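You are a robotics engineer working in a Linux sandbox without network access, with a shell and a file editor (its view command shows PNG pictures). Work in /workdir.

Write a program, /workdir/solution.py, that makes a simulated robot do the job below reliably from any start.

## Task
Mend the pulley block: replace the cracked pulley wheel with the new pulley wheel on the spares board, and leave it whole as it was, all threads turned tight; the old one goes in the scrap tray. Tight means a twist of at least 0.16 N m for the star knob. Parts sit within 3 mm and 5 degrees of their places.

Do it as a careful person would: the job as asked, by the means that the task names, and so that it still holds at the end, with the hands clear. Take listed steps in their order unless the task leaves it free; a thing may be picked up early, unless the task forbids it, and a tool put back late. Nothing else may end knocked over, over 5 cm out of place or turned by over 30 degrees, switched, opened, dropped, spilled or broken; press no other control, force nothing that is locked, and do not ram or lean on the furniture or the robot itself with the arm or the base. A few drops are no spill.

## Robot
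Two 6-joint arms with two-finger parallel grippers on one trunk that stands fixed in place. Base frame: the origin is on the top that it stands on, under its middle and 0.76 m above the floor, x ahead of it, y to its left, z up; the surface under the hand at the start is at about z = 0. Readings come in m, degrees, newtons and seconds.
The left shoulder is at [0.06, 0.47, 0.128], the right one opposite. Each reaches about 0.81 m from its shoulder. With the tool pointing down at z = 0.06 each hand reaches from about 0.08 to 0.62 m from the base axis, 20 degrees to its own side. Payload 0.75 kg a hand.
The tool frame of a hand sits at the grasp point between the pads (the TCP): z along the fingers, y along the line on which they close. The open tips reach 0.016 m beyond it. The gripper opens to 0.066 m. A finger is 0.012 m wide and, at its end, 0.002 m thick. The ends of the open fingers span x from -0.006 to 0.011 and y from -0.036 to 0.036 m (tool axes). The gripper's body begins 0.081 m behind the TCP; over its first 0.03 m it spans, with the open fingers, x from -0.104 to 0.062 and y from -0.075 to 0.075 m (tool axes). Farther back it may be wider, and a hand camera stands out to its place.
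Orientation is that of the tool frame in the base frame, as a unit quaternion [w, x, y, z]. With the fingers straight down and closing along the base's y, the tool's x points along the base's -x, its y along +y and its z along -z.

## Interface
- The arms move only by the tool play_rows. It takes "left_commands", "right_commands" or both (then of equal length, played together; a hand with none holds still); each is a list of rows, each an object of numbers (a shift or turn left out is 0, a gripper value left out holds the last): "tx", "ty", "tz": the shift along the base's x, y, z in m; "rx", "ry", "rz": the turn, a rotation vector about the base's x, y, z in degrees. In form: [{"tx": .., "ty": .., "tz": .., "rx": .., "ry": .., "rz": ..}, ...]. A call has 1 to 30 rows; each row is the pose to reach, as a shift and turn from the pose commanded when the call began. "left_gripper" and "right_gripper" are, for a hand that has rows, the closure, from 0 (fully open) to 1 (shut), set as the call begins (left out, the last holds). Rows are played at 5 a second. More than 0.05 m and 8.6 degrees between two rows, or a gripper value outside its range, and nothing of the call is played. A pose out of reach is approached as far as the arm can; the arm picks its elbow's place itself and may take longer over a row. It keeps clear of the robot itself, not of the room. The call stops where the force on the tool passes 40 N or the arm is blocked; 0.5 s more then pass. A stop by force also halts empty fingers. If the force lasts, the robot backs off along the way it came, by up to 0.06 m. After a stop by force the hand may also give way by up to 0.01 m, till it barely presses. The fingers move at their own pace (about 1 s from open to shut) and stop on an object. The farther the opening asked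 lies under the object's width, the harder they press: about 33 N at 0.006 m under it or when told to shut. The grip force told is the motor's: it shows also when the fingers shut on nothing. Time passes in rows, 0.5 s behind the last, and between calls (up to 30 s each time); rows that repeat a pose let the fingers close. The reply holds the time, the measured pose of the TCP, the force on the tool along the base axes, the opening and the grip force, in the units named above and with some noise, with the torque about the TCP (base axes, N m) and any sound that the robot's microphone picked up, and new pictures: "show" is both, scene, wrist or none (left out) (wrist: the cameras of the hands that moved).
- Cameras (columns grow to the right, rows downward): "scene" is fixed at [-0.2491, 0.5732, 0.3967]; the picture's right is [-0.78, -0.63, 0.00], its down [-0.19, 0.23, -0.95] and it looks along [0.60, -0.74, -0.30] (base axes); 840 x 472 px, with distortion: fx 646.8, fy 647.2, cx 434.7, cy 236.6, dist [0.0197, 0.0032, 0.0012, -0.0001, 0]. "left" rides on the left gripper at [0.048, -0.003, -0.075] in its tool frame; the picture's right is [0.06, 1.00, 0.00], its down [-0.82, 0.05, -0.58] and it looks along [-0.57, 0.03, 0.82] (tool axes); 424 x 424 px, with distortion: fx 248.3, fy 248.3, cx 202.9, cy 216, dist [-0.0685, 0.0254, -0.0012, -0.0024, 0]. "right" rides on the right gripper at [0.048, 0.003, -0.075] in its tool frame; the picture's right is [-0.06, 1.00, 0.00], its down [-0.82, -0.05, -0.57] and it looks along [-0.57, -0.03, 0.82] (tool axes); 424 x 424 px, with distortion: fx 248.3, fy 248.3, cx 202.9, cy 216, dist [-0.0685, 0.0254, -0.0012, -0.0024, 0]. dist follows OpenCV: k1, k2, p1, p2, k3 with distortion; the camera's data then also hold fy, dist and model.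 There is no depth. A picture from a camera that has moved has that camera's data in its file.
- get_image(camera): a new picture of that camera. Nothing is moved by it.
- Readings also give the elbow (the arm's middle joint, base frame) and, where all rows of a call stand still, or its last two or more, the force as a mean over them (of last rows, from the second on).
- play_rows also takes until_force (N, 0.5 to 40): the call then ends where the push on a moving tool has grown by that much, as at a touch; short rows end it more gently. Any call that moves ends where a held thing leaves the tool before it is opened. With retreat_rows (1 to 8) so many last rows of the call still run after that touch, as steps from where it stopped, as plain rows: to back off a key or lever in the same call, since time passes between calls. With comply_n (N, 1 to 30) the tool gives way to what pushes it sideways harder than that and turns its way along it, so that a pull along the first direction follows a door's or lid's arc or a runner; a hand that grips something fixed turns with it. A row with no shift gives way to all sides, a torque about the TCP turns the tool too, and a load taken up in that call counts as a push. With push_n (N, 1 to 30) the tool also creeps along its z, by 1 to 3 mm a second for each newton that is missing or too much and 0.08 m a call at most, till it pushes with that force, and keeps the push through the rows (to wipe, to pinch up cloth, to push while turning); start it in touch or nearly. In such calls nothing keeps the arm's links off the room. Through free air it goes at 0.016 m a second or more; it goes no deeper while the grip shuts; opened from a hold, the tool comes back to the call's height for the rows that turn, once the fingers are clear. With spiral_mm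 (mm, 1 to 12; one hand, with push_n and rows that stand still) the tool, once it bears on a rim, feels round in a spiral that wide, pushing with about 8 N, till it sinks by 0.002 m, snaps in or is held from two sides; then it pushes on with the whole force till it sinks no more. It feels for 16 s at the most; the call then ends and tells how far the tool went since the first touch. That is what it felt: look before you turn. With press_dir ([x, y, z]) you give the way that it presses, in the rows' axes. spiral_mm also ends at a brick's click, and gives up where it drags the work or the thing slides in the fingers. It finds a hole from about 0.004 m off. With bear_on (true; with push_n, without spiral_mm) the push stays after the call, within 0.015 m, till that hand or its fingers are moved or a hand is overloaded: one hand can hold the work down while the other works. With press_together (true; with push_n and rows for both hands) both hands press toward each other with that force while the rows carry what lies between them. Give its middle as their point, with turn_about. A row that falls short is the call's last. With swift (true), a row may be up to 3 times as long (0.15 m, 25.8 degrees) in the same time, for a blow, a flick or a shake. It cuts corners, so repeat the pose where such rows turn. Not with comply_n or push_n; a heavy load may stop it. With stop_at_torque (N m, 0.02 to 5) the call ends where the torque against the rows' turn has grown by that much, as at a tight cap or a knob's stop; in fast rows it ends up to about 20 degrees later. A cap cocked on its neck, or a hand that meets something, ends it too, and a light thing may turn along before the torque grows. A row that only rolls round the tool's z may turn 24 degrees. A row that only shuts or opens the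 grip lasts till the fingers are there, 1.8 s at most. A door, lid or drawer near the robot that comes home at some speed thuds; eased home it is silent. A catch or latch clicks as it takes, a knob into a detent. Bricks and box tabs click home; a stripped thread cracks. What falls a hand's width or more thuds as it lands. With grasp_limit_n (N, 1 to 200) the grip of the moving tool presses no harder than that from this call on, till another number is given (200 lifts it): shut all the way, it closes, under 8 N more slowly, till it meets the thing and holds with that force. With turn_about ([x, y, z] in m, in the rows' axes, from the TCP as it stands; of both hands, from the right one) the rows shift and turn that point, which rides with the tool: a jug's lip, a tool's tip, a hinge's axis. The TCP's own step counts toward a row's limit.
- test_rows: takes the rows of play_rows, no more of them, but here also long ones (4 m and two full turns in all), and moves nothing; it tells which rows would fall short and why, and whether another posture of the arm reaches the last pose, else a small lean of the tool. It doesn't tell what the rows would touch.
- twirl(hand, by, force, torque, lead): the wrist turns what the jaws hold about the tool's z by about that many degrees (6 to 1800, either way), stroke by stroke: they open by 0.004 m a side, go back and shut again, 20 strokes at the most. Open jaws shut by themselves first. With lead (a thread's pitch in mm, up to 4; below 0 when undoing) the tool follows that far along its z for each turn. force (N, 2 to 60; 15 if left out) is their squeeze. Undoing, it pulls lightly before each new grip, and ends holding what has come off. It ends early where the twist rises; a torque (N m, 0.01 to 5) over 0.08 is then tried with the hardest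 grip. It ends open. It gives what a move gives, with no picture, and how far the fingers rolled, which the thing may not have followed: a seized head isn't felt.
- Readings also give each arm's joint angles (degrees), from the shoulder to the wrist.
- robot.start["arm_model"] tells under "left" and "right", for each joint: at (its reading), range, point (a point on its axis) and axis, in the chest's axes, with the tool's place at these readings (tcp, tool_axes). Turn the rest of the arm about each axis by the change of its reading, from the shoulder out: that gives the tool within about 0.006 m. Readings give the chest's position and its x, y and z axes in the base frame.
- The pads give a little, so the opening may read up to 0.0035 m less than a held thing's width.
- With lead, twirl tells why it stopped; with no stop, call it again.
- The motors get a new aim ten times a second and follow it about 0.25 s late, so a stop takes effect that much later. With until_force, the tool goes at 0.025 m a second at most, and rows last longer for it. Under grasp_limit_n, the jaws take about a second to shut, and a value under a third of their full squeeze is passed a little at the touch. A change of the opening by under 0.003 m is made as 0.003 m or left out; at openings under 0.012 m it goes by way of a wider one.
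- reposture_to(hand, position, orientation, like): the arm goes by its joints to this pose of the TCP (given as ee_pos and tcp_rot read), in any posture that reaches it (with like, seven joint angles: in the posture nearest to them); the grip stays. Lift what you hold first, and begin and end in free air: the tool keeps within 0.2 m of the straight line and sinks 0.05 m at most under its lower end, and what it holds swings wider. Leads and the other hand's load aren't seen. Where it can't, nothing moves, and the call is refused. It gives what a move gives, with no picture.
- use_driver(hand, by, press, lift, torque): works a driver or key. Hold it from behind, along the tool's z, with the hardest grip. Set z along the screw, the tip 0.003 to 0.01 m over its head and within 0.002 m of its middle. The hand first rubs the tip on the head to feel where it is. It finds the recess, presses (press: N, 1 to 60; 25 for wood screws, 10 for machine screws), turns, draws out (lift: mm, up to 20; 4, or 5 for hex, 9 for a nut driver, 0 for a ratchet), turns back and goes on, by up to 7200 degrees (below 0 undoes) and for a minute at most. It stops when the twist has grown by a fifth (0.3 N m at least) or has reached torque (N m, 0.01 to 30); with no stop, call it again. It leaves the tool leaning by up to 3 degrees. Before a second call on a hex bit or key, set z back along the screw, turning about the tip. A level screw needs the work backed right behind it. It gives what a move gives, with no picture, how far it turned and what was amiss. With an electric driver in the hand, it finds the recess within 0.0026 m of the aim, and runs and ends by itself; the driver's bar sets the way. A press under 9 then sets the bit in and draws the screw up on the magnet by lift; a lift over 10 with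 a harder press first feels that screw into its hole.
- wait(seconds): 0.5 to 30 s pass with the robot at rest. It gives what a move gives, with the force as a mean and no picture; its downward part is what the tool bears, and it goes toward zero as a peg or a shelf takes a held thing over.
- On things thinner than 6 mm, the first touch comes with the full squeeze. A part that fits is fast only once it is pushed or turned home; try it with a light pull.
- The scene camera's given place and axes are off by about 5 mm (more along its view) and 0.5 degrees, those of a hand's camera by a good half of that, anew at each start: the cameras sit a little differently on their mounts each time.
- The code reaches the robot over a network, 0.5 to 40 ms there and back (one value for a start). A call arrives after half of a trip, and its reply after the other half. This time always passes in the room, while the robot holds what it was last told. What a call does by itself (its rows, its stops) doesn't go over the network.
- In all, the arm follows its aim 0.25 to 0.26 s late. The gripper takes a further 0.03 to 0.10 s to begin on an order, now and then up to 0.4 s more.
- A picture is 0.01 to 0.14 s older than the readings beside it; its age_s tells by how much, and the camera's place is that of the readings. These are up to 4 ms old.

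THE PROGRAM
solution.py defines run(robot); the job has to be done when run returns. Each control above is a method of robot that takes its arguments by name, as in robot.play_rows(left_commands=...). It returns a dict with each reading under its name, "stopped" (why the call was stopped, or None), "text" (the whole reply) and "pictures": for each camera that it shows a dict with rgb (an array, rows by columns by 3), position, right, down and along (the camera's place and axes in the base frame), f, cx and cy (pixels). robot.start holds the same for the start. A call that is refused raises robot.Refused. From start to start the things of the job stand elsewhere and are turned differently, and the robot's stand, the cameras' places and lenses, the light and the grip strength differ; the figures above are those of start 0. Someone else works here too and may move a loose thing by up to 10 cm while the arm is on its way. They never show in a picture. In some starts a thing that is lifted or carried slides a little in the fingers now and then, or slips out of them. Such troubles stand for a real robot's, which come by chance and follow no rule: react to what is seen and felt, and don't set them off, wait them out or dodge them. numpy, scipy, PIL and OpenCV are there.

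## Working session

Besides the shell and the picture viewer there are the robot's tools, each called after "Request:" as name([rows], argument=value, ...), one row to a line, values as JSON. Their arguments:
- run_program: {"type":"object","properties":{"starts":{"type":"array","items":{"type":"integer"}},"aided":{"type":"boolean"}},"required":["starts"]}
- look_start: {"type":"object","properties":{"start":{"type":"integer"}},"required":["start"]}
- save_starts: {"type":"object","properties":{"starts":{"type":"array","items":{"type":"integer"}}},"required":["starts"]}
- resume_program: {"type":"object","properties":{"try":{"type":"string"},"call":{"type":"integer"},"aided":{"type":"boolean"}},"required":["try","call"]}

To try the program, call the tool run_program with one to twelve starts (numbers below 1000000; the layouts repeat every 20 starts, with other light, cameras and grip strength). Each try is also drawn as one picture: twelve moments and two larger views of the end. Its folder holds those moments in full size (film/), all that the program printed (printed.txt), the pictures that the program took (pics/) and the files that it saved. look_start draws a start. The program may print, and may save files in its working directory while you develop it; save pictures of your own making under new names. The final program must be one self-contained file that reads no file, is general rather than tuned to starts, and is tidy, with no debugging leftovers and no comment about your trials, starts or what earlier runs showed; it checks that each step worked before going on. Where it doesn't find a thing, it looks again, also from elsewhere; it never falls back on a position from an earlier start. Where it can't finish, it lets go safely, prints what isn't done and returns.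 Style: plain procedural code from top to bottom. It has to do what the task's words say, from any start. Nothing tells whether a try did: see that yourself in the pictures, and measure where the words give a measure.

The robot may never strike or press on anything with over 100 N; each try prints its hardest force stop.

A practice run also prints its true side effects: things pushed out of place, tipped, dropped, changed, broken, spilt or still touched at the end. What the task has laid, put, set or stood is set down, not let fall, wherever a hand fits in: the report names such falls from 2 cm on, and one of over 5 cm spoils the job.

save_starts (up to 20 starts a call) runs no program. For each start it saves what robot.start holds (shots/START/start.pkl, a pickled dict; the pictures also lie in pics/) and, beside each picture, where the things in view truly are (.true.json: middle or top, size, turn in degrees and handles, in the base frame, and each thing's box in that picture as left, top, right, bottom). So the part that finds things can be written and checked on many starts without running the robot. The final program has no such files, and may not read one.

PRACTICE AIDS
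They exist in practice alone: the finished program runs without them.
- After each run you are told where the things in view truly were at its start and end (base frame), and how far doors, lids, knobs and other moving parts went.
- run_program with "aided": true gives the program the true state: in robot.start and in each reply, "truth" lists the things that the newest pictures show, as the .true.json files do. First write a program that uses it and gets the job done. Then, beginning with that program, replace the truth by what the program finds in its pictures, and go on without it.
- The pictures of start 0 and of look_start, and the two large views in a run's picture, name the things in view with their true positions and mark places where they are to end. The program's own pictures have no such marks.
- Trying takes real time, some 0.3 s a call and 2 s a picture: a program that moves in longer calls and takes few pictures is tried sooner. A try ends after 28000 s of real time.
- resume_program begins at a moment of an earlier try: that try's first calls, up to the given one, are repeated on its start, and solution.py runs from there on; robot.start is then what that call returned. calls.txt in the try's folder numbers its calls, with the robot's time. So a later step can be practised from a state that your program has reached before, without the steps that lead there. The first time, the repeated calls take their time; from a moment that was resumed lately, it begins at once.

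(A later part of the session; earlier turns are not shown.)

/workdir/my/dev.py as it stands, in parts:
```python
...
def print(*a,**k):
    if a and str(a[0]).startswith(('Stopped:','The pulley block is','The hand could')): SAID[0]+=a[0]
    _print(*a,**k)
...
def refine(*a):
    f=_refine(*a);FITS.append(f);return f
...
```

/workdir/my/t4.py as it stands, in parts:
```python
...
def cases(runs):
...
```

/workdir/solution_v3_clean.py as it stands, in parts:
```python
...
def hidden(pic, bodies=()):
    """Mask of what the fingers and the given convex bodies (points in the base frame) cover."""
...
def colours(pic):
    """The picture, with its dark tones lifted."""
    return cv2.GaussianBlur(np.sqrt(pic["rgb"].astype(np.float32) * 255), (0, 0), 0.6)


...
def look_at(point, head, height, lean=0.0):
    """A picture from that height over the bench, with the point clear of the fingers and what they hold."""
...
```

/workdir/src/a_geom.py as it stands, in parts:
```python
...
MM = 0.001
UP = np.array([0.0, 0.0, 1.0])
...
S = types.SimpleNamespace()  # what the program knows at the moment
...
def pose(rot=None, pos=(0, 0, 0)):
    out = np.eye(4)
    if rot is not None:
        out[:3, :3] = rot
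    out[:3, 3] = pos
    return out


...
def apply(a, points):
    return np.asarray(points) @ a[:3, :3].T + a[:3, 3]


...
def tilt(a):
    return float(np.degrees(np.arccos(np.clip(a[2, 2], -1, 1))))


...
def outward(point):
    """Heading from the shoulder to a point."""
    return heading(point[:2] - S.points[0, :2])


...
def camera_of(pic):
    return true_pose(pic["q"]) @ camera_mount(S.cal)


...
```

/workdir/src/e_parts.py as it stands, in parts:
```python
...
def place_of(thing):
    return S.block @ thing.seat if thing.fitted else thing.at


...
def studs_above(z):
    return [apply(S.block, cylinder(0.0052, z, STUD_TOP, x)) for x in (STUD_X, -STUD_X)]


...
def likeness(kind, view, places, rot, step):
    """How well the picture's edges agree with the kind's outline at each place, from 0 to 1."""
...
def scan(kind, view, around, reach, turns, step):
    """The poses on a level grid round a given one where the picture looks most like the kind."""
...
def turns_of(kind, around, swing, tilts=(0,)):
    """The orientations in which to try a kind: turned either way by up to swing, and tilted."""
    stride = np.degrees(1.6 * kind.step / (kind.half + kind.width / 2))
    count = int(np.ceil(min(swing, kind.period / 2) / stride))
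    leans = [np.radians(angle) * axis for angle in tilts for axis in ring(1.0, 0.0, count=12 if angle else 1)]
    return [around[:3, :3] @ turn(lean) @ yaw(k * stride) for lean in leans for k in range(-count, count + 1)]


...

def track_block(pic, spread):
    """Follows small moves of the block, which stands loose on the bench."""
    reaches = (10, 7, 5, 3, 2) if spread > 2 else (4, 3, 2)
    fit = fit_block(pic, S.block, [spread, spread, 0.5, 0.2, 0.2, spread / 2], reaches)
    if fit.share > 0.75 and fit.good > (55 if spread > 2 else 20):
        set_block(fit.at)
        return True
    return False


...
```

```bash
cd /workdir && cat my/t4.py my/t3.py my/off.py my/dev.py my/inject.py my/e24.py my/e21.py my/full.py my/sum.sh; ls runs | tail -30
```

```text
exec(open('my/off.py').read())
import re
TRUE={'star knob':'star knob','washer':'nylon washer','spacer':'brass spacer','cover plate':'cover plate','cracked wheel':'cracked pulley wheel','new wheel':'pulley wheel'}
def cases(runs):
    for run in runs:
        txt=open('runs/%s/printed.txt'%run).read();first=None
        st,log=pickle.load(open('runs/%s/log.pkl'%run,'rb'))
        for m in re.finditer(r'(\d+) > find_dropped\((.*?)\)|(\d+) inspect\((.*?), \[(.*?)\]\)',txt):
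            if m.group(1): ck=int(m.group(1));continue
            P,log=load(run,ck);part=S.held;S.held=None;n=int(m.group(3))
            pics=[P[k] for k in sorted(P) if k<=n][-4:]
            near=np.array([float(x) for x in m.group(5).split()])*[1,1,0]
            likes=[o for o in S.things if o.kind is part.kind and o is not part]
            bodies=studs_above(0.05)+[apply(place_of(o),part.kind.body) for o in likes]
            ts=[t for p in pics for t in truth(TRUE[part.kind.name],p['reply']) if all(norm(np.array(t[0])-apply(place_of(o),[0,0,o.kind.height/2]))>.016 for o in likes) and not (part.kind is SPACER and abs(t[0][2]-.0165)<.001 and abs(abs(apply(inv(S.block),t[0])[0])-.05)<.015 and abs(apply(inv(S.block),t[0])[1])<.015)]
            yield run,n,part,[(p,colours(p),hidden(p,bodies)) for p in pics],near,min(ts,key=lambda t:norm((t[0]-near)[:2])) if ts else None
if __name__=='__main__':
  ims=[]
  src=open('src/e_parts.py').read();src=src[src.index('def agree_on'):src.index('def inspect')]
  exec(re.sub(r'None, 0\.\d+','None, 0',src).replace('return best','return best,most'))
  for run,n,part,views,near,t in cases(sys.argv[1:]):
    t0=time.time();at,most=agree_on(part.kind,views,near);kind=part.kind
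    if at is None: print(run,n,kind.name,'none',t);continue
    c=apply(at,[0,0,kind.height/2])
    print(run,n,kind.name,'%.2f'%most,'z %.0f tilt %.0f'%(at[2,3]*1000,tilt(at)),t and (t[2],np.round((t[0]-c)*1000),round(1000*norm((t[0]-near)[:2]))),'%.0fs'%(time.time()-t0))
    ims+=[tile(kind,v[0],at,'%d'%n,150) for v in views]
  sheet(ims,8)
exec(open('my/off.py').read())
ims=[]
for run,ck,idx,name in (('022_start1',322,6,'cracked pulley wheel'),('022_start17',284,5,'brass spacer'),('018_start38',416,None,'nylon washer')):
    P,log=load(run,ck);part=S.held;S.held=None;part.at=hand()@part.hold;kind=part.kind;near=part.at[:3,3]*[1,1,0]
    kind.face=kind.face*[1,1,0.5]
    for n in [k for k in sorted(P) if k>ck][:5]:
        pic=P[n];t0=time.time();eye=camera_of(pic)[:3,3]
        view=view_for(part,pic,pose())
        turns=turns_of(kind,pose(),0,(35,55,75,95))
        guesses=[at for rise in (0.01,0.04) for at in scan(kind,view,pose(None,near+rise*UP),0.08,turns,0.002)]
        fits=[refine(kind,view,at,6,10,(5,4,3,2,2)) for at in guesses]
        fits=[f for f in fits if not is_another(part,f.at,eye)]
        if not fits: print(n,'none');continue
        b=max(fits,key=lambda f:f.good);c=apply(b.at,[0,0,kind.height/2])
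        t=min(truth(name,pic['reply']) or [([0,0,0],0,0)],key=lambda x:norm(c-x[0]))
        print(run,n,b.good,'%.2f'%b.share,'tilt %.0f'%tilt(b.at),t[2],np.round((t[0]-c)*1000),'%.1fs'%(time.time()-t0))
        ims.append(tile(kind,pic,b.at,'%d %.2f'%(n,b.share),220))
sheet(ims,5)
import glob,pickle,sys,time
for f in sorted(glob.glob('/workdir/src/[a-z]_*.py')): exec(open(f).read())
np.set_printoptions(precision=2,suppress=True,linewidth=200)
KINDS={k.name:k for k in (KNOB,WASHER,SPACER,PLATE,OLD_WHEEL,NEW_WHEEL,TRAY,BASE)}
def load(run,ck=None):
    st,log=pickle.load(open('/workdir/runs/'+run+'/log.pkl','rb'))
    f='/workdir/runs/'+run+'/ck_%s.pkl'%ck if ck else sorted(glob.glob('/workdir/runs/'+run+'/ck_*.pkl'))[0]
    vars(S).update(pickle.load(open(f,'rb')))
    for t in getattr(S,'things',[]): t.kind=KINDS[t.kind.name]
    P={n:dict(r['pictures']['right'],q=read_joints(r),opening=r['right_finger_gap'],reply=r) for n,_,_,r in log if 'right' in r.get('pictures',{})}
    return P,log
class Replay:
    def __init__(s,st,log): s.start=st;s.log=log;s.n=0;s.Refused=KeyError
    def __getattr__(s,name):
        def g(**k):
            s.n+=1;return s.log[s.n-1][3]
        return g
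def replay_start(run):
    st,log=pickle.load(open('/workdir/runs/'+run+'/log.pkl','rb'))
    start_up(Replay(st,log));clear_left_arm();find_block();measure_friction();pics=survey_block();learn_bench_colour(pics)
    P={n:dict(r['pictures']['right'],q=read_joints(r),opening=r['right_finger_gap'],reply=r) for n,_,_,r in log if 'right' in r.get('pictures',{})}
    return P,log
def truth(name,r):
    t=r.get('truth',[]);t=t['things'] if isinstance(t,dict) else t
    return [(x['centre'],x['yaw'],x['tilt']) for x in t if x['name']==name]
def crop(pic,mid,half=60,sc=3,pts=(),pts2=(),text=''):
    x,y=int(mid[0])-half,int(mid[1])-half
    im=cv2.warpAffine(pic['rgb'][...,::-1].copy(),np.array([[sc,0,-x*sc],[0,sc,-y*sc]],float),(int(2*half*sc),int(2*half*sc)),flags=cv2.INTER_CUBIC)
    for P,c in ((pts,(0,255,0)),(pts2,(255,0,255))):
        for p in P: cv2.circle(im,(int(round((p[0]-x)*sc)),int(round((p[1]-y)*sc))),1,c,-1)
    cv2.putText(im,text,(3,14),0,.45,(0,255,255),1)
    return im
def outline_px(kind,pic,at):
    seen=inv(camera_of(pic))@at;return project(pic,apply(seen,facing(kind.outline,inv(seen)[:3,3])))
def tile(kind,pic,at,text='',size=300,gamma=1):
    px=outline_px(kind,pic,at);h=min(200,max(24,np.ptp(px,axis=0).max()*.62))
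    if gamma!=1: pic=dict(pic,rgb=((pic['rgb']/255)**gamma*255).astype('u1'))
    return cv2.resize(crop(pic,px.mean(0),int(h),size/2/int(h),px,text=text),(size,size))
def sheet(ims,cols,name='/workdir/my/z.png'):
    ims=list(ims)
    while len(ims)%cols: ims.append(ims[0]*0)
    cv2.imwrite(name,np.vstack([np.hstack(ims[i:i+cols]) for i in range(0,len(ims),cols)]))


# dev helpers, appended after the program's source
import pickle, glob, time, os, copy, functools, traceback
np.set_printoptions(precision=2,suppress=True,linewidth=200)
KINDS={k.name:k for k in (KNOB,WASHER,SPACER,PLATE,OLD_WHEEL,NEW_WHEEL,TRAY,BASE)}
class Rec:
    def __init__(s,robot): s.r=robot;s.start=robot.start;s.Refused=robot.Refused;s.log=[];s.n=0
    def __getattr__(s,name):
        f=getattr(s.r,name)
        def g(**k):
            r=f(**k);s.n+=1;s.log.append((s.n,name,k,r))
            if r.get('stopped'): print(' '*DEPTH[0],s.n,'STOPPED',r['stopped'])
            for l in r['text'].split('\n'):
                if l and not l.startswith(('left_','right_','chest','time','right joints','left joints','truth','stops so','stopped')): print(' '*DEPTH[0],s.n,'TEXT',l[:150])
            return r
        return g
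def truth(name,r=None):
    t=(r or S.reply).get('truth',[]);t=t['things'] if isinstance(t,dict) else t
    return [(x['centre'],x['yaw'],x['tilt']) for x in t if x['name']==name]
def checkpoint(tag):
    d={k:v for k,v in vars(S).items() if k not in ('robot','pics')};d['calls']=S.robot.n
    pickle.dump(d,open('ck_%s.pkl'%tag,'wb'))
def restore(robot,path):
    d=pickle.load(open('/workdir/runs/'+path,'rb'));robot.n=d.pop('calls');vars(S).update(d);S.robot=robot;S.pics=[]
    for t in S.things: t.kind=KINDS[t.kind.name];t.fell=getattr(t,'fell',False)
def state():
    h=inv(S.block)@hand() if S.block is not None else hand();r=S.reply
    return 'hand %s h%.0f z%s q7 %.0f gap %.1f F%s M%s'%(np.round(h[:3,3]*1000,1),heading(-h[:3,0]),np.round(np.degrees(h[:2,2]),1),S.q[5],1000*opening(),r['right_ft_force'],r['right_moment'])
def st(tag=''): print(S.robot.n,tag,state())
def extra():
    print('   >>',[l for l in S.reply['text'].split('\n') if not l.startswith(('left','right_','chest','time','right joints'))])
def short(v):
    if isinstance(v,np.ndarray) and v.shape==(4,4): return '<%s y%.0f t%.1f>'%(np.round(v[:3,3]*1000,1),bearing(v),tilt(v))
    if isinstance(v,types.SimpleNamespace):
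        if hasattr(v,'kind'): return v.kind.name
        if hasattr(v,'share'): return 'fit(%d %.2f %s)'%(v.good,v.share,short(v.at))
        return getattr(v,'name','ns')
    if isinstance(v,dict): return 'pic'
    if isinstance(v,(float,np.floating)): return '%.4g'%v
    if isinstance(v,(list,tuple)): return '[..]'
    return str(v)
DEPTH=[0];TRUE={'star knob':'star knob','washer':'nylon washer','spacer':'brass spacer','cover plate':'cover plate','cracked wheel':'cracked pulley wheel','new wheel':'pulley wheel','scrap tray':'scrap tray'}
def trace(name,enter=False,after=None):
    f=globals()[name]
    def g(*a,**k):
        text='%s(%s)'%(name,', '.join(map(short,a)))
        if enter: print(' '*DEPTH[0]+'%d > %s'%(S.robot.n if hasattr(S,'robot') else 0,text))
        if enter=='ck' and hasattr(S,'robot'): checkpoint('%d'%S.robot.n)
        DEPTH[0]+=1
        try: r=f(*a,**k)
        finally: DEPTH[0]-=1
        if not enter or after: print(' '*DEPTH[0]+'%d %s -> %s %s'%(S.robot.n,name if enter else text,short(r),after(r,*a) if after else ''))
        return r
    g.__name__=name;globals()[name]=g
SAID=['']
_print=print
def print(*a,**k):
    if a and str(a[0]).startswith(('Stopped:','The pulley block is','The hand could')): SAID[0]+=a[0]
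    _print(*a,**k)
FITS=[];OUT=['done']
_refine=refine
def refine(*a):
    f=_refine(*a);FITS.append(f);return f
def after_find(r,thing,*a):
    fs=[f for f in FITS if r is not None and f.at is r] or sorted(FITS,key=lambda f:-f.good)[:1];del FITS[:]
    out=' '.join('%d %.2f'%(f.good,f.share) for f in fs)
    t=truth(TRUE[thing.kind.name])
    if t and r is not None:
        c=apply(r,[0,0,thing.kind.height/2]);b=min(t,key=lambda x:norm(c-x[0]));out+=' true-est %s yaw %s tilt %s'%(np.round((b[0]-c)*1000,1),b[1],b[2])
    return out
def after_inspect(r,thing,*a):
    del FITS[:];t=truth(TRUE[thing.kind.name])
    if r is None or not t: return str(t)
    c=apply(r,[0,0,thing.kind.height/2]);b=min(t,key=lambda x:norm(c-x[0]));return 'true-est %s tilt %s'%(np.round((b[0]-c)*1000,1),b[2])
def after_block(r,*a):
    t=truth('pulley bracket');return short(S.block)+(' true %s'%(t[0],) if t else '')
def setup_trace():
    for n in ('take_off','throw_out','put_on','screw_on','find_dropped'): trace(n,'ck')
    for n in ('screw_home','take','park','fit_on','unscrew','start_thread','scrap','search','locate','try_to_take','sight_block','line_up','grip_knob','lower','drag_clear','sweep_base','lay_flat','take_anew','put_down_blindly'): trace(n,True)
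    trace('find',after=after_find);trace('inspect',after=after_inspect);trace('track_block',after=after_block)
    trace('survey_block',after=lambda r:'%d views cal %s fingers %s lag %s '%(len(S.views),S.cal,S.finger_view is not None,S.lag)+after_block(r))
    trace('check_hold',after=lambda r,p:short(p.hold))
    for n in ('creep','grip','settle','turn_knob','comes_off'): trace(n,after=lambda *a:state())
    trace('release',after=lambda r:' '.join('%.1f'%(1000*t.seat[2,3]) for t in S.things[:2]));trace('choose_grasp',after=lambda r,*a:'%.0f %.0f'%r);trace('free_spot');trace('cracked_side')
real_run=run
def run(robot):
    robot=Rec(robot);setup_trace();t=time.time()
    try: experiment(robot)
    except Exception as e: print(traceback.format_exc()[-1200:]);OUT[0]=repr(e)
    finally:
        pickle.dump((robot.start,robot.log),open('log.pkl','wb'));print(' '*3000+'\n'+OUT[0],SAID[0][:150]);print('calls',robot.n,'real %.0f'%(time.time()-t),'sim',S.reply['time_s'])

# opens the fingers in mid-carry, to practise finding a dropped part
import random
def inject(wanted):
    """wanted(part) -> None or share of the call's rows to play before the drop"""
    plain=Rec.__getattr__
    def get(s,name):
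        g=plain(s,name)
        if name!='play_rows': return g
        def h(**k):
            rows=k.get('right_commands')
            if getattr(S,'held',None) and rows and TRAVEL[0] and len(rows)>4:
                z=[hand()[2,3]+r.get('tz',0) for r in rows]
                ok=[i for i in range(2,len(rows)) if 0.085<z[i]<0.14]
                if ok and wanted(S.held):
                    i=RNG.choice(ok);g(**dict(k,right_commands=rows[:i]))
                    rest=[{a:rows[j][a]-rows[i-1][a] for a in rows[j]} for j in range(i,min(len(rows),i+2))]
                    g(right_commands=rest,right_gripper=max(0,1-(opening()+.008)/JAW))
                    r=g(right_commands=[{}]*3,right_gripper=1,show='both')
                    print('INJECTED',s.n,S.held.kind.name,short(inv(S.block)@true_pose(read_joints(r))),truth(TRUE[S.held.kind.name],r))
                    return dict(r,stopped='injected')
            return g(**k)
        return h
    Rec.__getattr__=get
TRAVEL=[0];RNG=random.Random(1)
_travel=travel
def travel(*a,**k):
    TRAVEL[0]+=1
    try: return _travel(*a,**k)
    finally: TRAVEL[0]-=1

def experiment(robot):
    RNG.seed(str(robot.start['left_ee_pos']));seen={}
    def wanted(part):
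        key=(id(part),STEP[0])
        if part.kind in (OLD_WHEEL,NEW_WHEEL,SPACER):
            seen[key]=seen.get(key,0)+1
            return seen[key]<=(1 if part.kind is SPACER else 3)
    inject(wanted)
    whole=plan
    globals().update(plan=lambda *a:whole(*a)[:9]+whole(*a)[-1:])
    real_run(robot)
STEP=[0]
_insist=insist
def insist(*a):
    STEP[0]+=1;return _insist(*a)

def experiment(robot):
    RNG.seed(str(robot.start['left_ee_pos']));seen={}
    def wanted(part):
        key=(id(part),STEP[0])
        if key not in seen: seen[key]=RNG.random()<0.45
        if seen[key] and RNG.random()<0.7: seen[key]=False;return True
    inject(wanted)
    real_run(robot)
STEP=[0]
_insist=insist
def insist(*a):
    STEP[0]+=1;return _insist(*a)
def experiment(robot): real_run(robot)
#!/bin/sh
# sum.sh RUN : unusual events of each start
for d in /workdir/runs/$1_start*; do echo "== $(basename $d) $(tail -2 $d/printed.txt | tr '\n' ' ' | cut -c1-110)"; grep -v '^ *$' $d/printed.txt | awk '$1>45' | grep -E 'STOPPED|TEXT|find_dropped|> search|drag_clear|sweep_base|take_anew|blindly|-> None [0-9]|track_block.*False|line_up.*, [1-9]\)|park\(new' | grep -v 'torque grew' | sed 's/^ *//' | cut -c1-${2:-130} | head -${3:-14}; done
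017_start32
017_start4
017_start5
017_start8
018_start20
018_start21
018_start24
018_start26
018_start27
018_start29
018_start33
018_start38
019_start100
019_start101
019_start102
020_start27
021_start0
021_start10
021_start14
021_start3
021_start5
021_start7
022_start1
022_start12
022_start17
022_start4
022_start6
022_start9
023_start1
024_start17
```

```bash
cd /workdir
cat > my/t5.py <<'E'
exec(open('my/t4.py').read().split("if __name__")[0])
def agree_on(kind, views, near):
    middle, found = kind.height / 2 * UP, []
    for view, rise, tilts in itertools.product(views, (0.005, 0.035), ((0,), (18, 36), (52, 66), (80, 92))):
        for at in scan(kind, view, pose(None, near + rise * UP), 0.09, turns_of(kind, pose(), 0, tilts), 0.0022):
            fit = refine(kind, view, at, 5, 10 if tilts[0] else 0.3, (5, 4, 3, 2)); at=fit.at
            ray = camera_of(view[0])[:3, 3] - apply(at, middle)
            places = at[:3, 3] + np.outer(np.arange(middle[2], 0.09, MM) - apply(at, middle)[2], ray / ray[2])
            score = sum(likeness(kind, other, places, at[:3, :3], 0.002) for other in views)
            found.append((score.max()/len(views)+fit.good/len(kind.outline)/2, pose(at[:3, :3], places[score.argmax()])))
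    out=[]
    for sc, at in sorted(found, key=lambda item: -item[0])[:24]:
        for view in views:
            fit=refine(kind, view, at, 2, 4 if tilt(at)>3 else 0.3, (4, 3, 2))
            if fit.share>0.5: at=fit.at
        shares = sorted(refine(kind, view, at, 0.5, 2, (3, 2, 2)).good / len(kind.outline) for view in views)
        out.append((np.mean(shares[1:]),sc,at))
    return sorted(out,key=lambda o:-o[0])
for run,n,part,views,near,t in cases(sys.argv[1:]):
    t0=time.time();out=agree_on(part.kind,views,near);kind=part.kind
    print(run,n,kind.name,t,'%.0fs'%(time.time()-t0))
    for s,sc,at in out[:8]:
        c=apply(at,[0,0,kind.height/2]);print('  %.2f %.2f z %.0f tilt %.0f'%(s,sc,at[2,3]*1000,tilt(at)),t and np.round((t[0]-c)*1000))
E
python3 my/t5.py 023_start1 024_start17
```

```text
023_start1 333 cracked wheel ([0.237, -0.072, 0.041], -130.0, 52) 25s
  0.72 0.65 z 34 tilt 52 [4. 3. 1.]
  0.71 0.63 z 34 tilt 51 [4. 3. 1.]
  0.71 0.62 z 34 tilt 52 [4. 3. 0.]
  0.70 0.73 z 34 tilt 52 [4. 3. 0.]
  0.69 0.80 z 34 tilt 52 [4. 3. 0.]
  0.64 0.66 z 33 tilt 54 [4. 2. 2.]
  0.51 0.69 z 26 tilt 52 [2. 2. 9.]
  0.50 0.65 z 25 tilt 53 [ 2.  2. 10.]
024_start17 296 spacer ([0.27, -0.202, 0.01], -86.0, 90) 5s
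  0.67 0.82 z 11 tilt 86 [ 4. -9. -1.]
  0.65 0.83 z 11 tilt 84 [ 4. -9. -2.]
  0.64 0.90 z 11 tilt 84 [ 4. -9. -2.]
  0.64 0.81 z 12 tilt 84 [ 4. -9. -2.]
  0.63 0.86 z 10 tilt 82 [ 5. -8. -0.]
  0.63 0.79 z 11 tilt 85 [ 4. -9. -1.]
  0.60 0.86 z 6 tilt 36 [ 6. -8. -0.]
  0.58 0.87 z 5 tilt 38 [ 6. -8.  1.]
024_start17 328 spacer ([0.149, -0.215, 0.005], 4.0, 0) 6s
  0.61 0.95 z -0 tilt 0 [ 5. -6.  1.]
  0.57 0.97 z 1 tilt 43 [ 6. -7.  1.]
  0.55 0.87 z 1 tilt 38 [ 6. -7.  0.]
  0.55 0.92 z 3 tilt 78 [ 5. -4.  1.]
  0.54 0.94 z 1 tilt 42 [ 5. -7.  0.]
  0.54 0.93 z 1 tilt 44 [ 5. -6.  1.]
  0.54 0.90 z 1 tilt 45 [ 6. -6.  1.]
  0.54 0.89 z 1 tilt 41 [ 5. -6.  1.]
```

```bash
cd /workdir && cat my/ed.py && python3 - <<'E'
exec(open('my/ed.py').read())
s=open('src/e_parts.py').read()
a=s.index('def agree_on');b=s.index('def track_block')
s=s[:a]+'''def agree_on(kind, views, near):
    """The pose of a round part near a point on which most of the views agree, or None."""
    middle, found = kind.height / 2 * UP, []
    for view, rise, tilts in itertools.product(views, (0.005, 0.035), ((0,), (18, 36), (52, 66), (80, 92))):
        lean = 1.0 if tilts[0] else 0.03
        for at in scan(kind, view, pose(None, near + rise * UP), 0.09, turns_of(kind, pose(), 0, tilts), 0.0022):
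            fit = refine(kind, view, at, 5, 10 * lean, (5, 4, 3, 2))
            ray = camera_of(view[0])[:3, 3] - apply(fit.at, middle)
            heights = np.arange(middle[2], 0.09, MM) - apply(fit.at, middle)[2]
            places = fit.at[:3, 3] + np.outer(heights, ray / ray[2])
            alike = np.mean([likeness(kind, other, places, fit.at[:3, :3], 0.002) for other in views], axis=0)
            score = alike.max() + fit.good / len(kind.outline) / 2
            found.append((score, lean, pose(fit.at[:3, :3], places[alike.argmax()])))
    best, most = None, 0.55
    for _, lean, at in sorted(found, key=lambda item: -item[0])[:24]:
        for view in views:
            fit = refine(kind, view, at, 2, 4 * lean, (4, 3, 2))
            at = fit.at if fit.share > 0.5 else at
        shares = sorted(refine(kind, view, at, 0.5, 2, (3, 2, 2)).good / len(kind.outline) for view in views)
        score = np.mean(shares[1:]) + (0.04 if tilt(at) < 3 else 0)
        if score > most:
            best, most = at, score
    return best


def inspect(part, near):
    """Looks for a round part from four sides, since one picture tells neither how high nor how steeply it lies."""
    near = near * [1, 1, 0]
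    likes = [other for other in S.things if other.kind is part.kind and other is not part]
    bodies = studs_above(0.05) + [apply(place_of(other), part.kind.body) for other in likes]
    pics = [look_at(near + 0.02 * UP, outward(near) + swing, 0.18, 16) for swing in (-90, -30, 30, 90)]
    return agree_on(part.kind, [(pic, colours(pic), hidden(pic, bodies)) for pic in pics], near)


'''+s[b:]
open('src/e_parts.py','w').write(s)
E
./mk.sh "my/inject.py my/e24.py" && echo ok
```

```text
def sub(f,a,b):
    s=open('/workdir/src/'+f).read();assert s.count(a)==1,(f,a,s.count(a));open('/workdir/src/'+f,'w').write(s.replace(a,b))
def between(f,a,b,new):
    s=open('/workdir/src/'+f).read();i=s.index(a);j=s.index(b,i) if b else len(s);open('/workdir/src/'+f,'w').write(s[:i]+new+s[j:])
ok
```

Request:
run_program(starts=[1,4,6,9,12,17], aided=true)

```text
start 1: the program ran to its end; ended at 1583 s after 732 calls; force stops 0; side effects: none; picture: runs/025_start1/film.png
truly, at the start (base frame, m): pulley bracket middle [0.23, -0.156, 0.038], turned -111.0 degrees; pulley wheel middle [0.248, -0.109, 0.031], turned -111.0 degrees; nylon washer middle [0.248, -0.109, 0.062], turned -111.0 degrees; pulley wheel middle [0.268, -0.457, 0.019], turned -143.0 degrees; nylon washer middle [0.212, -0.202, 0.062], turned -111.0 degrees; cover plate middle [0.23, -0.156, 0.054], turned -111.0 degrees; star knob middle [0.248, -0.109, 0.079], turned -111.0 degrees; star knob middle [0.212, -0.202, 0.079], turned -111.0 degrees; cracked pulley wheel middle [0.212, -0.202, 0.031], turned -111.0 degrees; scrap top [0.265, 0.069, 0.004], turned -100.0 degrees; table box left latch middle [0.337, -0.577, 0.119], turned to 148.0 degrees (shut 0.0, open 150.0); spares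 board middle [0.309, -0.442, 0.011], turned -89.0 degrees; pulley block leaflet middle [0.501, -0.301, 0.133], turned -92.0 degrees; sports vest middle [0.52, 0.607, 0.037], its own corners (two of the hem, then the upper outer ends) [[0.314, 0.647, 0.002], [0.743, 0.584, 0.009], [0.613, 0.615, 0.041], [0.388, 0.648, 0.04]], the middle of its top edge [0.496, 0.621, 0.072], 30% lying open; shorts middle [0.539, 0.509, 0.01], its own corners (two of the hem, then the upper outer ends) [[0.277, 0.606, 0.002], [0.327, 0.375, 0.002], [0.792, 0.438, 0.014], [0.737, 0.636, 0.002]], the middle of its top edge [0.772, 0.52, 0.006], 49% lying open; tee shirt middle [0.536, 0.31, 0.022], its own corners (two of the hem, then the upper outer ends) [[0.791, 0.196, 0.003], [0.79, 0.359, 0.009], [0.446, 0.405, 0.035], [0.435, 0.203, 0.046]], the middle of its top edge [0.315, 0.314, 0.008], 34% lying open
truly, at the end (base frame, m): pulley bracket middle [0.225, -0.161, 0.038], turned -112.0 degrees; brass spacer middle [0.243, -0.115, 0.046], turned -112.0 degrees; pulley wheel middle [0.243, -0.115, 0.031], turned -113.0 degrees; brass spacer middle [0.206, -0.208, 0.046], turned 10.0 degrees; pulley wheel middle [0.206, -0.207, 0.031], turned -111.0 degrees; nylon washer middle [0.251, -0.312, 0.004], turned -112.0 degrees; cover plate middle [0.134, -0.129, 0.004], turned -112.0 degrees; star knob middle [0.311, -0.201, 0.013], turned -22.0 degrees; star knob middle [0.286, -0.268, 0.013], turned -21.0 degrees; cracked pulley wheel middle [0.259, 0.054, 0.014], turned -142.0 degrees; scrap top [0.265, 0.069, 0.004], turned -100.0 degrees; pulley block leaflet middle [0.501, -0.301, 0.133], turned -92.0 degrees; sports vest middle [0.52, 0.607, 0.037], its own corners (two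 of the hem, then the upper outer ends) [[0.314, 0.647, 0.002], [0.743, 0.584, 0.009], [0.613, 0.615, 0.041], [0.388, 0.648, 0.04]], the middle of its top edge [0.496, 0.621, 0.072], 30% lying open; shorts middle [0.539, 0.509, 0.01], its own corners (two of the hem, then the upper outer ends) [[0.277, 0.606, 0.002], [0.327, 0.375, 0.002], [0.792, 0.438, 0.014], [0.737, 0.636, 0.002]], the middle of its top edge [0.772, 0.52, 0.006], 49% lying open; spares board middle [0.308, -0.441, 0.011], turned -90.0 degrees; tee shirt middle [0.536, 0.31, 0.022], its own corners (two of the hem, then the upper outer ends) [[0.791, 0.196, 0.003], [0.79, 0.359, 0.009], [0.446, 0.405, 0.035], [0.435, 0.203, 0.046]], the middle of its top edge [0.315, 0.314, 0.008], 34% lying open
truly, parts that move: table box left latch turns from 0 (shut) to 150 (open) degrees: 148 at the start, 148 to 148 on the way, 148 at the end
                                                                                                                                                                                                                                                                                                                                                                                                                                                                                                                                                                                                                                                                                                                                                                                                                                                                                                                                                                                                                                                                                                                                                                                                                                                                                                                                                                                                                                                                                                                                       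                                                                                                                                                                                                                                                                                                                                                                                                                                                                                                                                                                                                                                                                                                                                                                                                                                                                                                                                              
done The pulley block is mended, and the cracked wheel lies in the scrap tray.
calls 732 real 1041 sim 1583.4

start 4: the program ran to its end; ended at 1124 s after 490 calls; force stops 0; side effects: box was pushed out of place; picture: runs/025_start4/film.png
truly, at the start (base frame, m): pulley bracket middle [0.388, -0.184, 0.038], turned -103.0 degrees; pulley wheel middle [0.399, -0.135, 0.031], turned -103.0 degrees; nylon washer middle [0.399, -0.135, 0.062], turned -103.0 degrees; pulley wheel middle [0.375, -0.456, 0.019], turned 115.0 degrees; nylon washer middle [0.376, -0.233, 0.062], turned -103.0 degrees; cover plate middle [0.388, -0.184, 0.054], turned -103.0 degrees; star knob middle [0.399, -0.135, 0.079], turned -103.0 degrees; star knob middle [0.376, -0.233, 0.079], turned -103.0 degrees; cracked pulley wheel middle [0.376, -0.233, 0.031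], turned -103.0 degrees; scrap top [0.275, 0.108, 0.004], turned -90.0 degrees; scrap tray middle [0.275, 0.108, 0.016], turned -90.0 degrees; table box left latch middle [0.337, -0.527, 0.119], turned to 148.0 degrees (shut 0.0, open 150.0); spares board middle [0.351, -0.415, 0.011], turned -99.0 degrees; pulley block leaflet middle [0.59, -0.085, 0.133], turned -85.0 degrees
truly, at the end (base frame, m): 
truly, parts that move: table box left latch turns from 0 (shut) to 150 (open) degrees: 148 at the start, 148 to 148 on the way, 148 at the end
                                                                                                                                                                                                                                                                                                                                                                                                                                                                                                                                                                                                                                                                                                                                                                                                                                                                                                                                                                                                                                                                                                                                                                                                                                                                                                                                                                                                                                                                                                                                                                                                                                                                                                                                                                                                                                                                                                              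                                                                                                                                                                                                                                                                                                                                                                                                                                                                                                                            
done Stopped: the new wheel was not found. Not done: put on the new wheel, put on the spacer, throw out the cracked wheel.
calls 490 real 804 sim 1123.6

start 6: the program ran to its end; ended at 1556 s after 684 calls; force stops 0; side effects: none; picture: runs/025_start6/film.png
truly, at the start (base frame, m): pulley bracket middle [0.273, -0.113, 0.038], turned -94.0 degrees; pulley wheel middle [0.276, -0.063, 0.031], turned -94.0 degrees; nylon washer middle [0.276, -0.063, 0.062], turned -94.0 degrees; pulley wheel middle [0.202, -0.332, 0.018], turned 160.0 degrees; nylon washer middle [0.27, -0.163, 0.062], turned -94.0 degrees; cover plate middle [0.273, -0.113, 0.054], turned -94.0 degrees; star knob middle [0.276, -0.063, 0.079], turned -94.0 degrees; star knob middle [0.27, -0.163, 0.079], turned -94.0 degrees; cracked pulley wheel middle [0.27, -0.163, 0.031], turned -94.0 degrees; scrap top [0.196, 0.154, 0.004], turned -83.0 degrees; pulley block leaflet middle [0.508, -0.008, 0.133], turned -107.0 degrees; scrap tray middle [0.196, 0.154, 0.016], turned -83.0 degrees; spares board middle [0.268, -0.385, 0.011], turned -85.0 degrees; tee shirt middle [0.486, 0.36, 0.022], its own corners (two of the hem, then the upper outer ends) [[0.741, 0.246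, 0.003], [0.741, 0.408, 0.009], [0.396, 0.455, 0.035], [0.385, 0.253, 0.046]], the middle of its top edge [0.265, 0.364, 0.008], 34% lying open
truly, at the end (base frame, m): pulley bracket middle [0.263, -0.117, 0.038], turned -95.0 degrees; brass spacer middle [0.267, -0.066, 0.046], turned -96.0 degrees; pulley wheel middle [0.267, -0.066, 0.031], turned -96.0 degrees; nylon washer middle [0.125, -0.087, 0.004], turned -93.0 degrees; brass spacer middle [0.259, -0.166, 0.046], turned -20.0 degrees; pulley wheel middle [0.259, -0.166, 0.031], turned -124.0 degrees; nylon washer middle [0.152, -0.244, 0.004], turned -91.0 degrees; cover plate middle [0.171, -0.068, 0.004], turned -93.0 degrees; star knob middle [0.113, -0.143, 0.013], turned -4.0 degrees; star knob middle [0.209, -0.271, 0.013], turned -3.0 degrees; cracked pulley wheel middle [0.196, 0.145, 0.014], turned 111.0 degrees; scrap top [0.196, 0.154, 0.004], turned -83.0 degrees; spares board middle [0.268, -0.384, 0.011], turned -85.0 degrees; tee shirt middle [0.486, 0.36, 0.022], its own corners (two of the hem, then the upper outer ends) [[0.741, 0.246, 0.003], [0.741, 0.408, 0.009], [0.396, 0.455, 0.035], [0.385, 0.253, 0.046]], the middle of its top edge [0.265, 0.364, 0.008], 34% lying open; pulley block leaflet middle [0.508, -0.008, 0.133], turned -107.0 degrees; shorts middle [0.489, 0.559, 0.01], its own corners (two of the hem, then the upper outer ends) [[0.227, 0.656, 0.002], [0.277, 0.425, 0.002], [0.742, 0.488, 0.014], [0.687, 0.686, 0.002]], the middle of its top edge [0.722, 0.569, 0.006], 49% lying open
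truly, parts that move: table box left latch turns from 0 (shut) to 150 (open) degrees: 148 at the start, 148 to 148 on the way, 148 at the end
                                                                                                                                                                                                                                                                                                                                                                                                                                                                                                                                                                                                                                                                                                                                                                                                                                                                                                                                                                                                                                                                                                                                                                                                                                                                                                                                                                                                                                                                                                                                                                                                                                                                                                                                                                                                                                                                                                                                                                                                                                                                                                                                                                                                                                                                                                                                                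                                                                                                                                     
done The pulley block is mended, and the cracked wheel lies in the scrap tray.
calls 684 real 1040 sim 1556.4

start 9: the program ran to its end; ended at 1139 s after 505 calls; force stops 0; side effects: pb worn was dropped, not set down; picture: runs/025_start9/film.png
truly, at the start (base frame, m): pulley bracket middle [0.258, -0.071, 0.038], turned -37.0 degrees; brass spacer middle [0.218, -0.041, 0.046], turned -37.0 degrees; pulley wheel middle [0.218, -0.041, 0.031], turned -37.0 degrees; nylon washer middle [0.218, -0.041, 0.062], turned -37.0 degrees; brass spacer middle [0.298, -0.101, 0.046], turned -37.0 degrees; pulley wheel middle [0.334, -0.416, 0.019], turned -175.0 degrees; nylon washer middle [0.298, -0.101, 0.062], turned -37.0 degrees; cover plate middle [0.258, -0.071, 0.054], turned -37.0 degrees; star knob middle [0.218, -0.041, 0.079], turned -37.0 degrees; star knob middle [0.298, -0.101, 0.079], turned -37.0 degrees; cracked pulley wheel middle [0.298, -0.101, 0.031], turned -37.0 degrees; scrap top [0.322, 0.128, 0.004], turned -93.0 degrees; scrap tray middle [0.322, 0.128, 0.016], turned -93.0 degrees; pulley block leaflet middle [0.569, -0.009, 0.133], turned -98.0 degrees; spares board middle [0.296, -0.392, 0.011], turned -107.0 degrees; table box left latch middle [0.337, -0.527, 0.119], turned to 148.0 degrees (shut 0.0, open 150.0)
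truly, at the end (base frame, m): pulley bracket middle [0.252, -0.108, 0.038], turned -29.0 degrees; brass spacer middle [0.209, -0.085, 0.046], turned -29.0 degrees; pulley wheel middle [0.209, -0.085, 0.031], turned -29.0 degrees; nylon washer middle [0.125, -0.162, 0.004], turned -36.0 degrees; brass spacer middle [0.296, -0.133, 0.017], turned -29.0 degrees; brass spacer middle [0.224, -0.242, 0.005], turned 14.0 degrees; pulley wheel middle [0.334, -0.416, 0.019], turned -175.0 degrees; nylon washer middle [0.101, -0.116, 0.004], turned -36.0 degrees; cover plate middle [0.199, -0.16, 0.004], turned -35.0 degrees; star knob middle [0.28, -0.246, 0.013], turned 112.0 degrees; star knob middle [0.175, -0.206, 0.013], turned 114.0 degrees; cracked pulley wheel middle [0.32, 0.132, 0.014], turned 69.0 degrees; scrap top [0.322, 0.127, 0.004], turned -93.0 degrees; spares board middle [0.296, -0.392, 0.011], turned -107.0 degrees; tee shirt middle [0.536, 0.36, 0.022], its own corners (two of the hem, then the upper outer ends) [[0.791, 0.246, 0.003], [0.791, 0.408, 0.009], [0.446, 0.455, 0.035], [0.435, 0.253, 0.046]], the middle of its top edge [0.315, 0.364, 0.008], 34% lying open; scrap tray middle [0.322, 0.127, 0.016], turned -93.0 degrees
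truly, parts that move: table box left latch turns from 0 (shut) to 150 (open) degrees: 148 at the start, 148 to 148 on the way, 148 at the end
                                                                                                                                                                                                                                                                                                                                                                                                                                                                                                                                                                                                                                                                                                                                                                                                                                                                                                                                                                                                                                                                                                                                                                                                                                                                                                                                                                                                                                                                                                                                                                                                                                                                                                                                                                                                                                                                                                                                                                                                                                                                                                                                                                                                                                                                                                                                                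                                                         
done Stopped: row 1 steps farther than a row can; nothing moved. Not done: throw out the cracked wheel, put on the new wheel, put on the spacer, throw out 
calls 503 real 770 sim 1138.8

start 12: the program ran to its end; ended at 1614 s after 717 calls; force stops 0; side effects: none; picture: runs/025_start12/film.png
truly, at the start (base frame, m): pulley bracket middle [0.214, -0.17, 0.038], turned -61.0 degrees; pulley wheel middle [0.189, -0.126, 0.031], turned -61.0 degrees; nylon washer middle [0.189, -0.126, 0.062], turned -61.0 degrees; pulley wheel middle [0.233, -0.457, 0.019], turned -66.0 degrees; nylon washer middle [0.238, -0.214, 0.062], turned -61.0 degrees; cover plate middle [0.214, -0.17, 0.054], turned -61.0 degrees; star knob middle [0.189, -0.126, 0.079], turned -61.0 degrees; star knob middle [0.238, -0.214, 0.079], turned -61.0 degrees; cracked pulley wheel middle [0.238, -0.214, 0.031], turned -61.0 degrees; scrap top [0.207, 0.116, 0.004], turned -118.0 degrees; table box left latch middle [0.287, -0.577, 0.119], turned to 148.0 degrees (shut 0.0, open 150.0); shorts middle [0.489, 0.509, 0.01], its own corners (two of the hem, then the upper outer ends) [[0.227, 0.606, 0.002], [0.277, 0.375, 0.002], [0.742, 0.438, 0.014], [0.687, 0.636, 0.002]], the middle of its top edge [0.722, 0.519, 0.006], 49% lying open; sports vest middle [0.47, 0.607, 0.037], its own corners (two of the hem, then the upper outer ends) [[0.264, 0.647, 0.002], [0.693, 0.584, 0.009], [0.564, 0.615, 0.041], [0.338, 0.648, 0.04]], the middle of its top edge [0.446, 0.621, 0.072], 30% lying open; spares board middle [0.259, -0.486, 0.011], turned -101.0 degrees; tee shirt middle [0.486, 0.31, 0.022], its own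 corners (two of the hem, then the upper outer ends) [[0.741, 0.196, 0.003], [0.741, 0.358, 0.009], [0.396, 0.405, 0.035], [0.385, 0.203, 0.046]], the middle of its top edge [0.265, 0.314, 0.008], 34% lying open; storage box middle [0.29, -0.75, 0.08], turned -89.0 degrees
truly, at the end (base frame, m): pulley bracket middle [0.208, -0.173, 0.038], turned -62.0 degrees; brass spacer middle [0.185, -0.129, 0.046], turned -62.0 degrees; pulley wheel middle [0.185, -0.129, 0.031], turned -62.0 degrees; nylon washer middle [0.075, -0.225, 0.004], turned -60.0 degrees; brass spacer middle [0.232, -0.217, 0.046], turned -62.0 degrees; pulley wheel middle [0.231, -0.217, 0.031], turned 21.0 degrees; nylon washer middle [0.271, -0.334, 0.004], turned -61.0 degrees; cover plate middle [0.158, -0.278, 0.004], turned -62.0 degrees; star knob middle [0.249, -0.045, 0.013], turned 88.0 degrees; star knob middle [0.281, -0.105, 0.013], turned 89.0 degrees; cracked pulley wheel middle [0.201, 0.103, 0.014], turned -73.0 degrees; scrap top [0.204, 0.118, 0.004], turned -119.0 degrees; shorts middle [0.489, 0.509, 0.01], its own corners (two of the hem, then the upper outer ends) [[0.227, 0.606, 0.002], [0.277, 0.375, 0.002], [0.742, 0.438, 0.014], [0.687, 0.636, 0.002]], the middle of its top edge [0.722, 0.519, 0.006], 49% lying open; sports vest middle [0.47, 0.607, 0.037], its own corners (two of the hem, then the upper outer ends) [[0.264, 0.647, 0.002], [0.693, 0.584, 0.009], [0.564, 0.615, 0.041], [0.338, 0.648, 0.04]], the middle of its top edge [0.446, 0.621, 0.072], 30% lying open; pulley block leaflet middle [0.461, -0.066, 0.133], turned -96.0 degrees; tee shirt middle [0.486, 0.31, 0.022], its own corners (two of the hem, then the upper outer ends) [[0.741, 0.196, 0.003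], [0.741, 0.358, 0.009], [0.396, 0.405, 0.035], [0.385, 0.203, 0.046]], the middle of its top edge [0.265, 0.314, 0.008], 34% lying open
truly, parts that move: table box left latch turns from 0 (shut) to 150 (open) degrees: 148 at the start, 148 to 148 on the way, 148 at the end
                                                                                                                                                                                                                                                                                                                                                                                                                                                                                                                                                                                                                                                                                                                                                                                                                                                                                                                                                                                                                                                                                                                                                                                                                                                                                                                                                                                                                                                                                                                                                                                                                                                                                                                                                                                                                                                                                                                                                                                                                                                                                                                                                                                                      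                                                                                                                                                                                                                                                                               
done The pulley block is mended, and the cracked wheel lies in the scrap tray.
calls 717 real 1119 sim 1614.1

start 17: the program ran to its end; ended at 1334 s after 559 calls; force stops 0; side effects: none; picture: runs/025_start17/film.png
truly, at the start (base frame, m): pulley bracket middle [0.328, -0.144, 0.038], turned -88.0 degrees; pulley wheel middle [0.326, -0.094, 0.031], turned -88.0 degrees; nylon washer middle [0.326, -0.094, 0.062], turned -88.0 degrees; pulley wheel middle [0.275, -0.431, 0.019], turned 159.0 degrees; nylon washer middle [0.33, -0.194, 0.062], turned -88.0 degrees; cover plate middle [0.328, -0.144, 0.054], turned -88.0 degrees; star knob middle [0.326, -0.094, 0.079], turned -88.0 degrees; star knob middle [0.33, -0.194, 0.079], turned -88.0 degrees; cracked pulley wheel middle [0.33, -0.194, 0.031], turned -88.0 degrees; scrap top [0.232, 0.089, 0.004], turned -73.0 degrees; scrap tray middle [0.232, 0.089, 0.016], turned -73.0 degrees; spares board middle [0.283, -0.379, 0.011], turned -106.0 degrees; pulley block leaflet middle [0.543, -0.173, 0.133], turned -99.0 degrees; table box left latch middle [0.287, -0.527, 0.119], turned to 148.0 degrees (shut 0.0, open 150.0); tee shirt middle [0.486, 0.36, 0.022], its own corners (two of the hem, then the upper outer ends) [[0.741, 0.246, 0.003], [0.741, 0.408, 0.009], [0.396, 0.455, 0.035], [0.385, 0.253, 0.046]], the middle of its top edge [0.265, 0.364, 0.008], 34% lying open
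truly, at the end (base frame, m): pulley bracket middle [0.319, -0.147, 0.038], turned -87.0 degrees; brass spacer middle [0.317, -0.097, 0.046], turned -88.0 degrees; pulley wheel middle [0.316, -0.097, 0.031], turned -88.0 degrees; nylon washer middle [0.152, -0.054, 0.004], turned -87.0 degrees; brass spacer middle [0.322, -0.197, 0.017], turned -86.0 degrees; brass spacer middle [0.149, -0.217, 0.005], turned -176.0 degrees; nylon washer middle [0.171, -0.102, 0.004], turned -86.0 degrees; cover plate middle [0.222, -0.112, 0.004], turned -86.0 degrees; star knob middle [0.171, -0.161, 0.013], turned 1.0 degrees; star knob middle [0.132, -0.275, 0.013], turned 84.0 degrees; cracked pulley wheel middle [0.226, 0.073, 0.014], turned 7.0 degrees; scrap top [0.232, 0.089, 0.004], turned -73.0 degrees; spares board middle [0.283, -0.379, 0.011], turned -106.0 degrees; table box left latch middle [0.287, -0.527, 0.119], turned to 148.0 degrees (shut 0.0, open 150.0); pulley block leaflet middle [0.543, -0.173, 0.133], turned -99.0 degrees; tee shirt middle [0.486, 0.36, 0.022], its own corners (two of the hem, then the upper outer ends) [[0.741, 0.246, 0.003], [0.741, 0.408, 0.009], [0.396, 0.455, 0.035], [0.385, 0.253, 0.046]], the middle of its top edge [0.265, 0.364, 0.008], 34% lying open
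truly, parts that move: table box left latch turns from 0 (shut) to 150 (open) degrees: 148 at the start, 148 to 148 on the way, 148 at the end; table box carry handle turns from 0 (shut) to 92 (open) degrees: -0 at the start, -0 to -0 on the way, -0 at the end
                                                                                                                                                                                                                                                                                                                                                                                                                                                                                                                                                                                                                                                                                                                                                                                                                                                                                                                                                                                                                                                                                                                                                                                                                                                                                                                                                                                                                                                                                                                                                                                                                                                                                                                                                                                                                                                                                                                                                                                                                                                                                                                                                                                                                          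                                                                                                                                                                                                                
done Stopped: the new wheel was not found. Not done: put on the new wheel, put on the spacer, throw out the cracked wheel.
calls 559 real 933 sim 1333.8
```

```bash
cd /workdir; for s in 4 17; do echo "=== $s"; grep -v '^ *$' runs/025_start$s/printed.txt | grep -E 'INJECTED|inspect|lay_flat|> search|find_dropped|STOPPED|Stopped' | sed 's/^ *//' | cut -c1-210 | tail -8; done; echo === 9;  grep -v '^ *$' runs/025_start9/printed.txt | sed 's/^ *//' | cut -c1-190 | tail -32
```

```text
=== 4
385 > find_dropped(cracked wheel)
396 inspect(cracked wheel, [0.27 0.06 0.1 ]) -> <[294.8  -4.9  -3. ] y-0 t0.7> []
INJECTED 443 new wheel <[-261.2  -49.4  125.1] y-169 t170.4> []
443 > find_dropped(new wheel)
455 inspect(new wheel, [ 0.37 -0.45  0.11]) -> <[ 370.9 -448.1    8.6] y0 t0.1> []
459 > search(new wheel, [ 0.37 -0.45  0.01])
Stopped: the new wheel was not found. Not done: put on the new wheel, put on the spacer, throw out the cracked wheel.
done Stopped: the new wheel was not found. Not done: put on the new wheel, put on the spacer, throw out the cracked wheel.
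=== 17
476 > search(new wheel, [ 0.32 -0.21  0.1 ], [0.   0.01 0.02 0.04 0.05 0.06 0.07])
496 inspect(new wheel, [ 0.2  -0.36  0.  ]) -> <[ 195.8 -357.8    2.8] y1 t8.5> true-est [ 0.7 -6.5  2.3] tilt 9
INJECTED 514 new wheel <[-149.7   89.   125.8] y159 t169.1> [([0.316, -0.097, 0.031], -88.0, 0), ([0.131, -0.345, 0.029], 92.0, 90)]
514 > find_dropped(new wheel)
525 inspect(new wheel, [ 0.24 -0.3   0.1 ]) -> None [([0.316, -0.097, 0.031], -88.0, 0), ([0.131, -0.345, 0.029], 92.0, 90)]
525 > search(new wheel, [ 0.24 -0.3   0.1 ], [0.   0.01 0.02 0.04 0.05 0.06 0.07])
Stopped: the new wheel was not found. Not done: put on the new wheel, put on the spacer, throw out the cracked wheel.
done Stopped: the new wheel was not found. Not done: put on the new wheel, put on the spacer, throw out the cracked wheel.
=== 9
465 > try_to_take(cracked wheel, 69.16, 30)
466 grip(0.0722) -> None hand [  65.2 -141.   155.3] h-77 z[  2.5 -10.2] q7 2 gap 66.0 F[9.0, 20.0, 3.4] M[-0.21, 0.21, 0.05]
468 creep(0.06017, 0.002) -> 0.02109 hand [  66.2 -192.9   39.1] h-76 z[  6.7 -25.2] q7 -1 gap 66.0 F[-0.4, -1.7, -6.6] M[0.23, -0.02, 0.02]
469 find(cracked wheel, pic, <[317.9 134.4   0.2] y0 t0.0>, 0.01) -> None 53 0.55
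469 > locate(cracked wheel)
471 find(cracked wheel, pic, <[317.9 134.4   0.2] y0 t0.0>, 0.02, 12) -> <[320.2 139.    0.2] y-0 t0.1> 64 0.67 true-est [-0.2 -7.   3.8] yaw 69.0 tilt 180
471 choose_grasp(cracked wheel, 104.2, 20) -> [..] 74 30
471 > try_to_take(cracked wheel, 74.16, 30)
472 grip(0.0722) -> None hand [ 41.3 -81.6 118.1] h-78 z[  3.7 -16. ] q7 2 gap 66.0 F[5.9, 12.6, -1.0] M[0.22, -0.02, 0.01]
474 creep(0.06022, 0.002) -> 0.02805 hand [  64.4 -190.7   32.2] h-71 z[  8.5 -23.6] q7 -8 gap 66.0 F[-3.2, -7.0, -4.4] M[0.25, -0.06, 0.0]
475 find(cracked wheel, pic, <[320.2 139.    0.2] y-0 t0.1>, 0.01) -> None 50 0.52
475 > locate(cracked wheel)
477 find(cracked wheel, pic, <[320.2 139.    0.2] y-0 t0.1>, 0.02, 12) -> None 71 0.74
477 > search(cracked wheel, [0.32 0.14 0.  ])
479 find(cracked wheel, pic, <[320.2 139.    0. ] y0 t0.0>, 0.2, 180, 0.0024, 0.4, [..]) -> <[314.5 126.3   9.9] y-0 t0.1> 73 0.76 true-est [ 5.5  5.7 -5.9] yaw 69.0 tilt 180
481 find(cracked wheel, pic, <[314.5 126.3   9.9] y-0 t0.1>, 0.02, 12) -> None 72 0.75
483 find(cracked wheel, pic, <[320.2 139.    0. ] y0 t0.0>, 0.2, 180, 0.0024, 0.4, [..]) -> <[314.4 127.1   9.9] y-0 t0.1> 72 0.75 true-est [ 5.6  4.9 -5.9] yaw 69.0 tilt 180
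485 find(cracked wheel, pic, <[314.4 127.1   9.9] y-0 t0.1>, 0.02, 12) -> None 63 0.66
487 find(cracked wheel, pic, <[320.2 139.    0. ] y0 t0.0>, 0.2, 180, 0.0024, 0.4, [..]) -> <[314.2 126.6   9.7] y-0 t0.1> 73 0.76 true-est [ 5.8  5.3 -5.7] yaw 69.0 tilt 180
489 find(cracked wheel, pic, <[314.2 126.6   9.7] y-0 t0.1>, 0.02, 12) -> None 60 0.62
491 find(cracked wheel, pic, <[300. 120.   0.] y0 t0.0>, 0.2, 180, 0.0024, 0.4, [..]) -> <[315.4 128.7   9.7] y-0 t0.1> 70 0.73 true-est [ 4.6  3.3 -5.7] yaw 69.0 tilt 180
493 find(cracked wheel, pic, <[315.4 128.7   9.7] y-0 t0.1>, 0.02, 12) -> None 63 0.66
495 find(cracked wheel, pic, <[300.   0.   0.] y0 t0.0>, 0.2, 180, 0.0024, 0.4, [..]) -> <[316.7 128.3   9.8] y-0 t0.1> 74 0.77 true-est [ 3.3  3.7 -5.8] yaw 69.0 tilt 180
497 find(cracked wheel, pic, <[316.7 128.3   9.8] y-0 t0.1>, 0.02, 12) -> None 64 0.67
499 find(cracked wheel, pic, <[ 300. -150.    0.] y0 t0.0>, 0.2, 180, 0.0024, 0.4, [..]) -> None 44 0.46
501 find(cracked wheel, pic, <[ 140. -150.    0.] y0 t0.0>, 0.2, 180, 0.0024, 0.4, [..]) -> None 28 0.33
Stopped: row 1 steps farther than a row can; nothing moved. Not done: throw out the cracked wheel, put on the new wheel, put on the spacer, throw out the cracked wheel.
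502 grip(0.078) -> None hand [ 80.4 146.2 159.6] h-55 z[14.7 -3. ] q7 -18 gap 66.0 F[0.8, 5.2, -0.1] M[-0.21, 0.15, 0.1]
503 release() -> None 74.9 75.1
The hand could not go clear: row 10 steps farther than a row can; nothing moved.
done Stopped: row 1 steps farther than a row can; nothing moved. Not done: throw out the cracked wheel, put on the new wheel, put on the spacer, throw out 
calls 503 real 770 sim 1138.8
```

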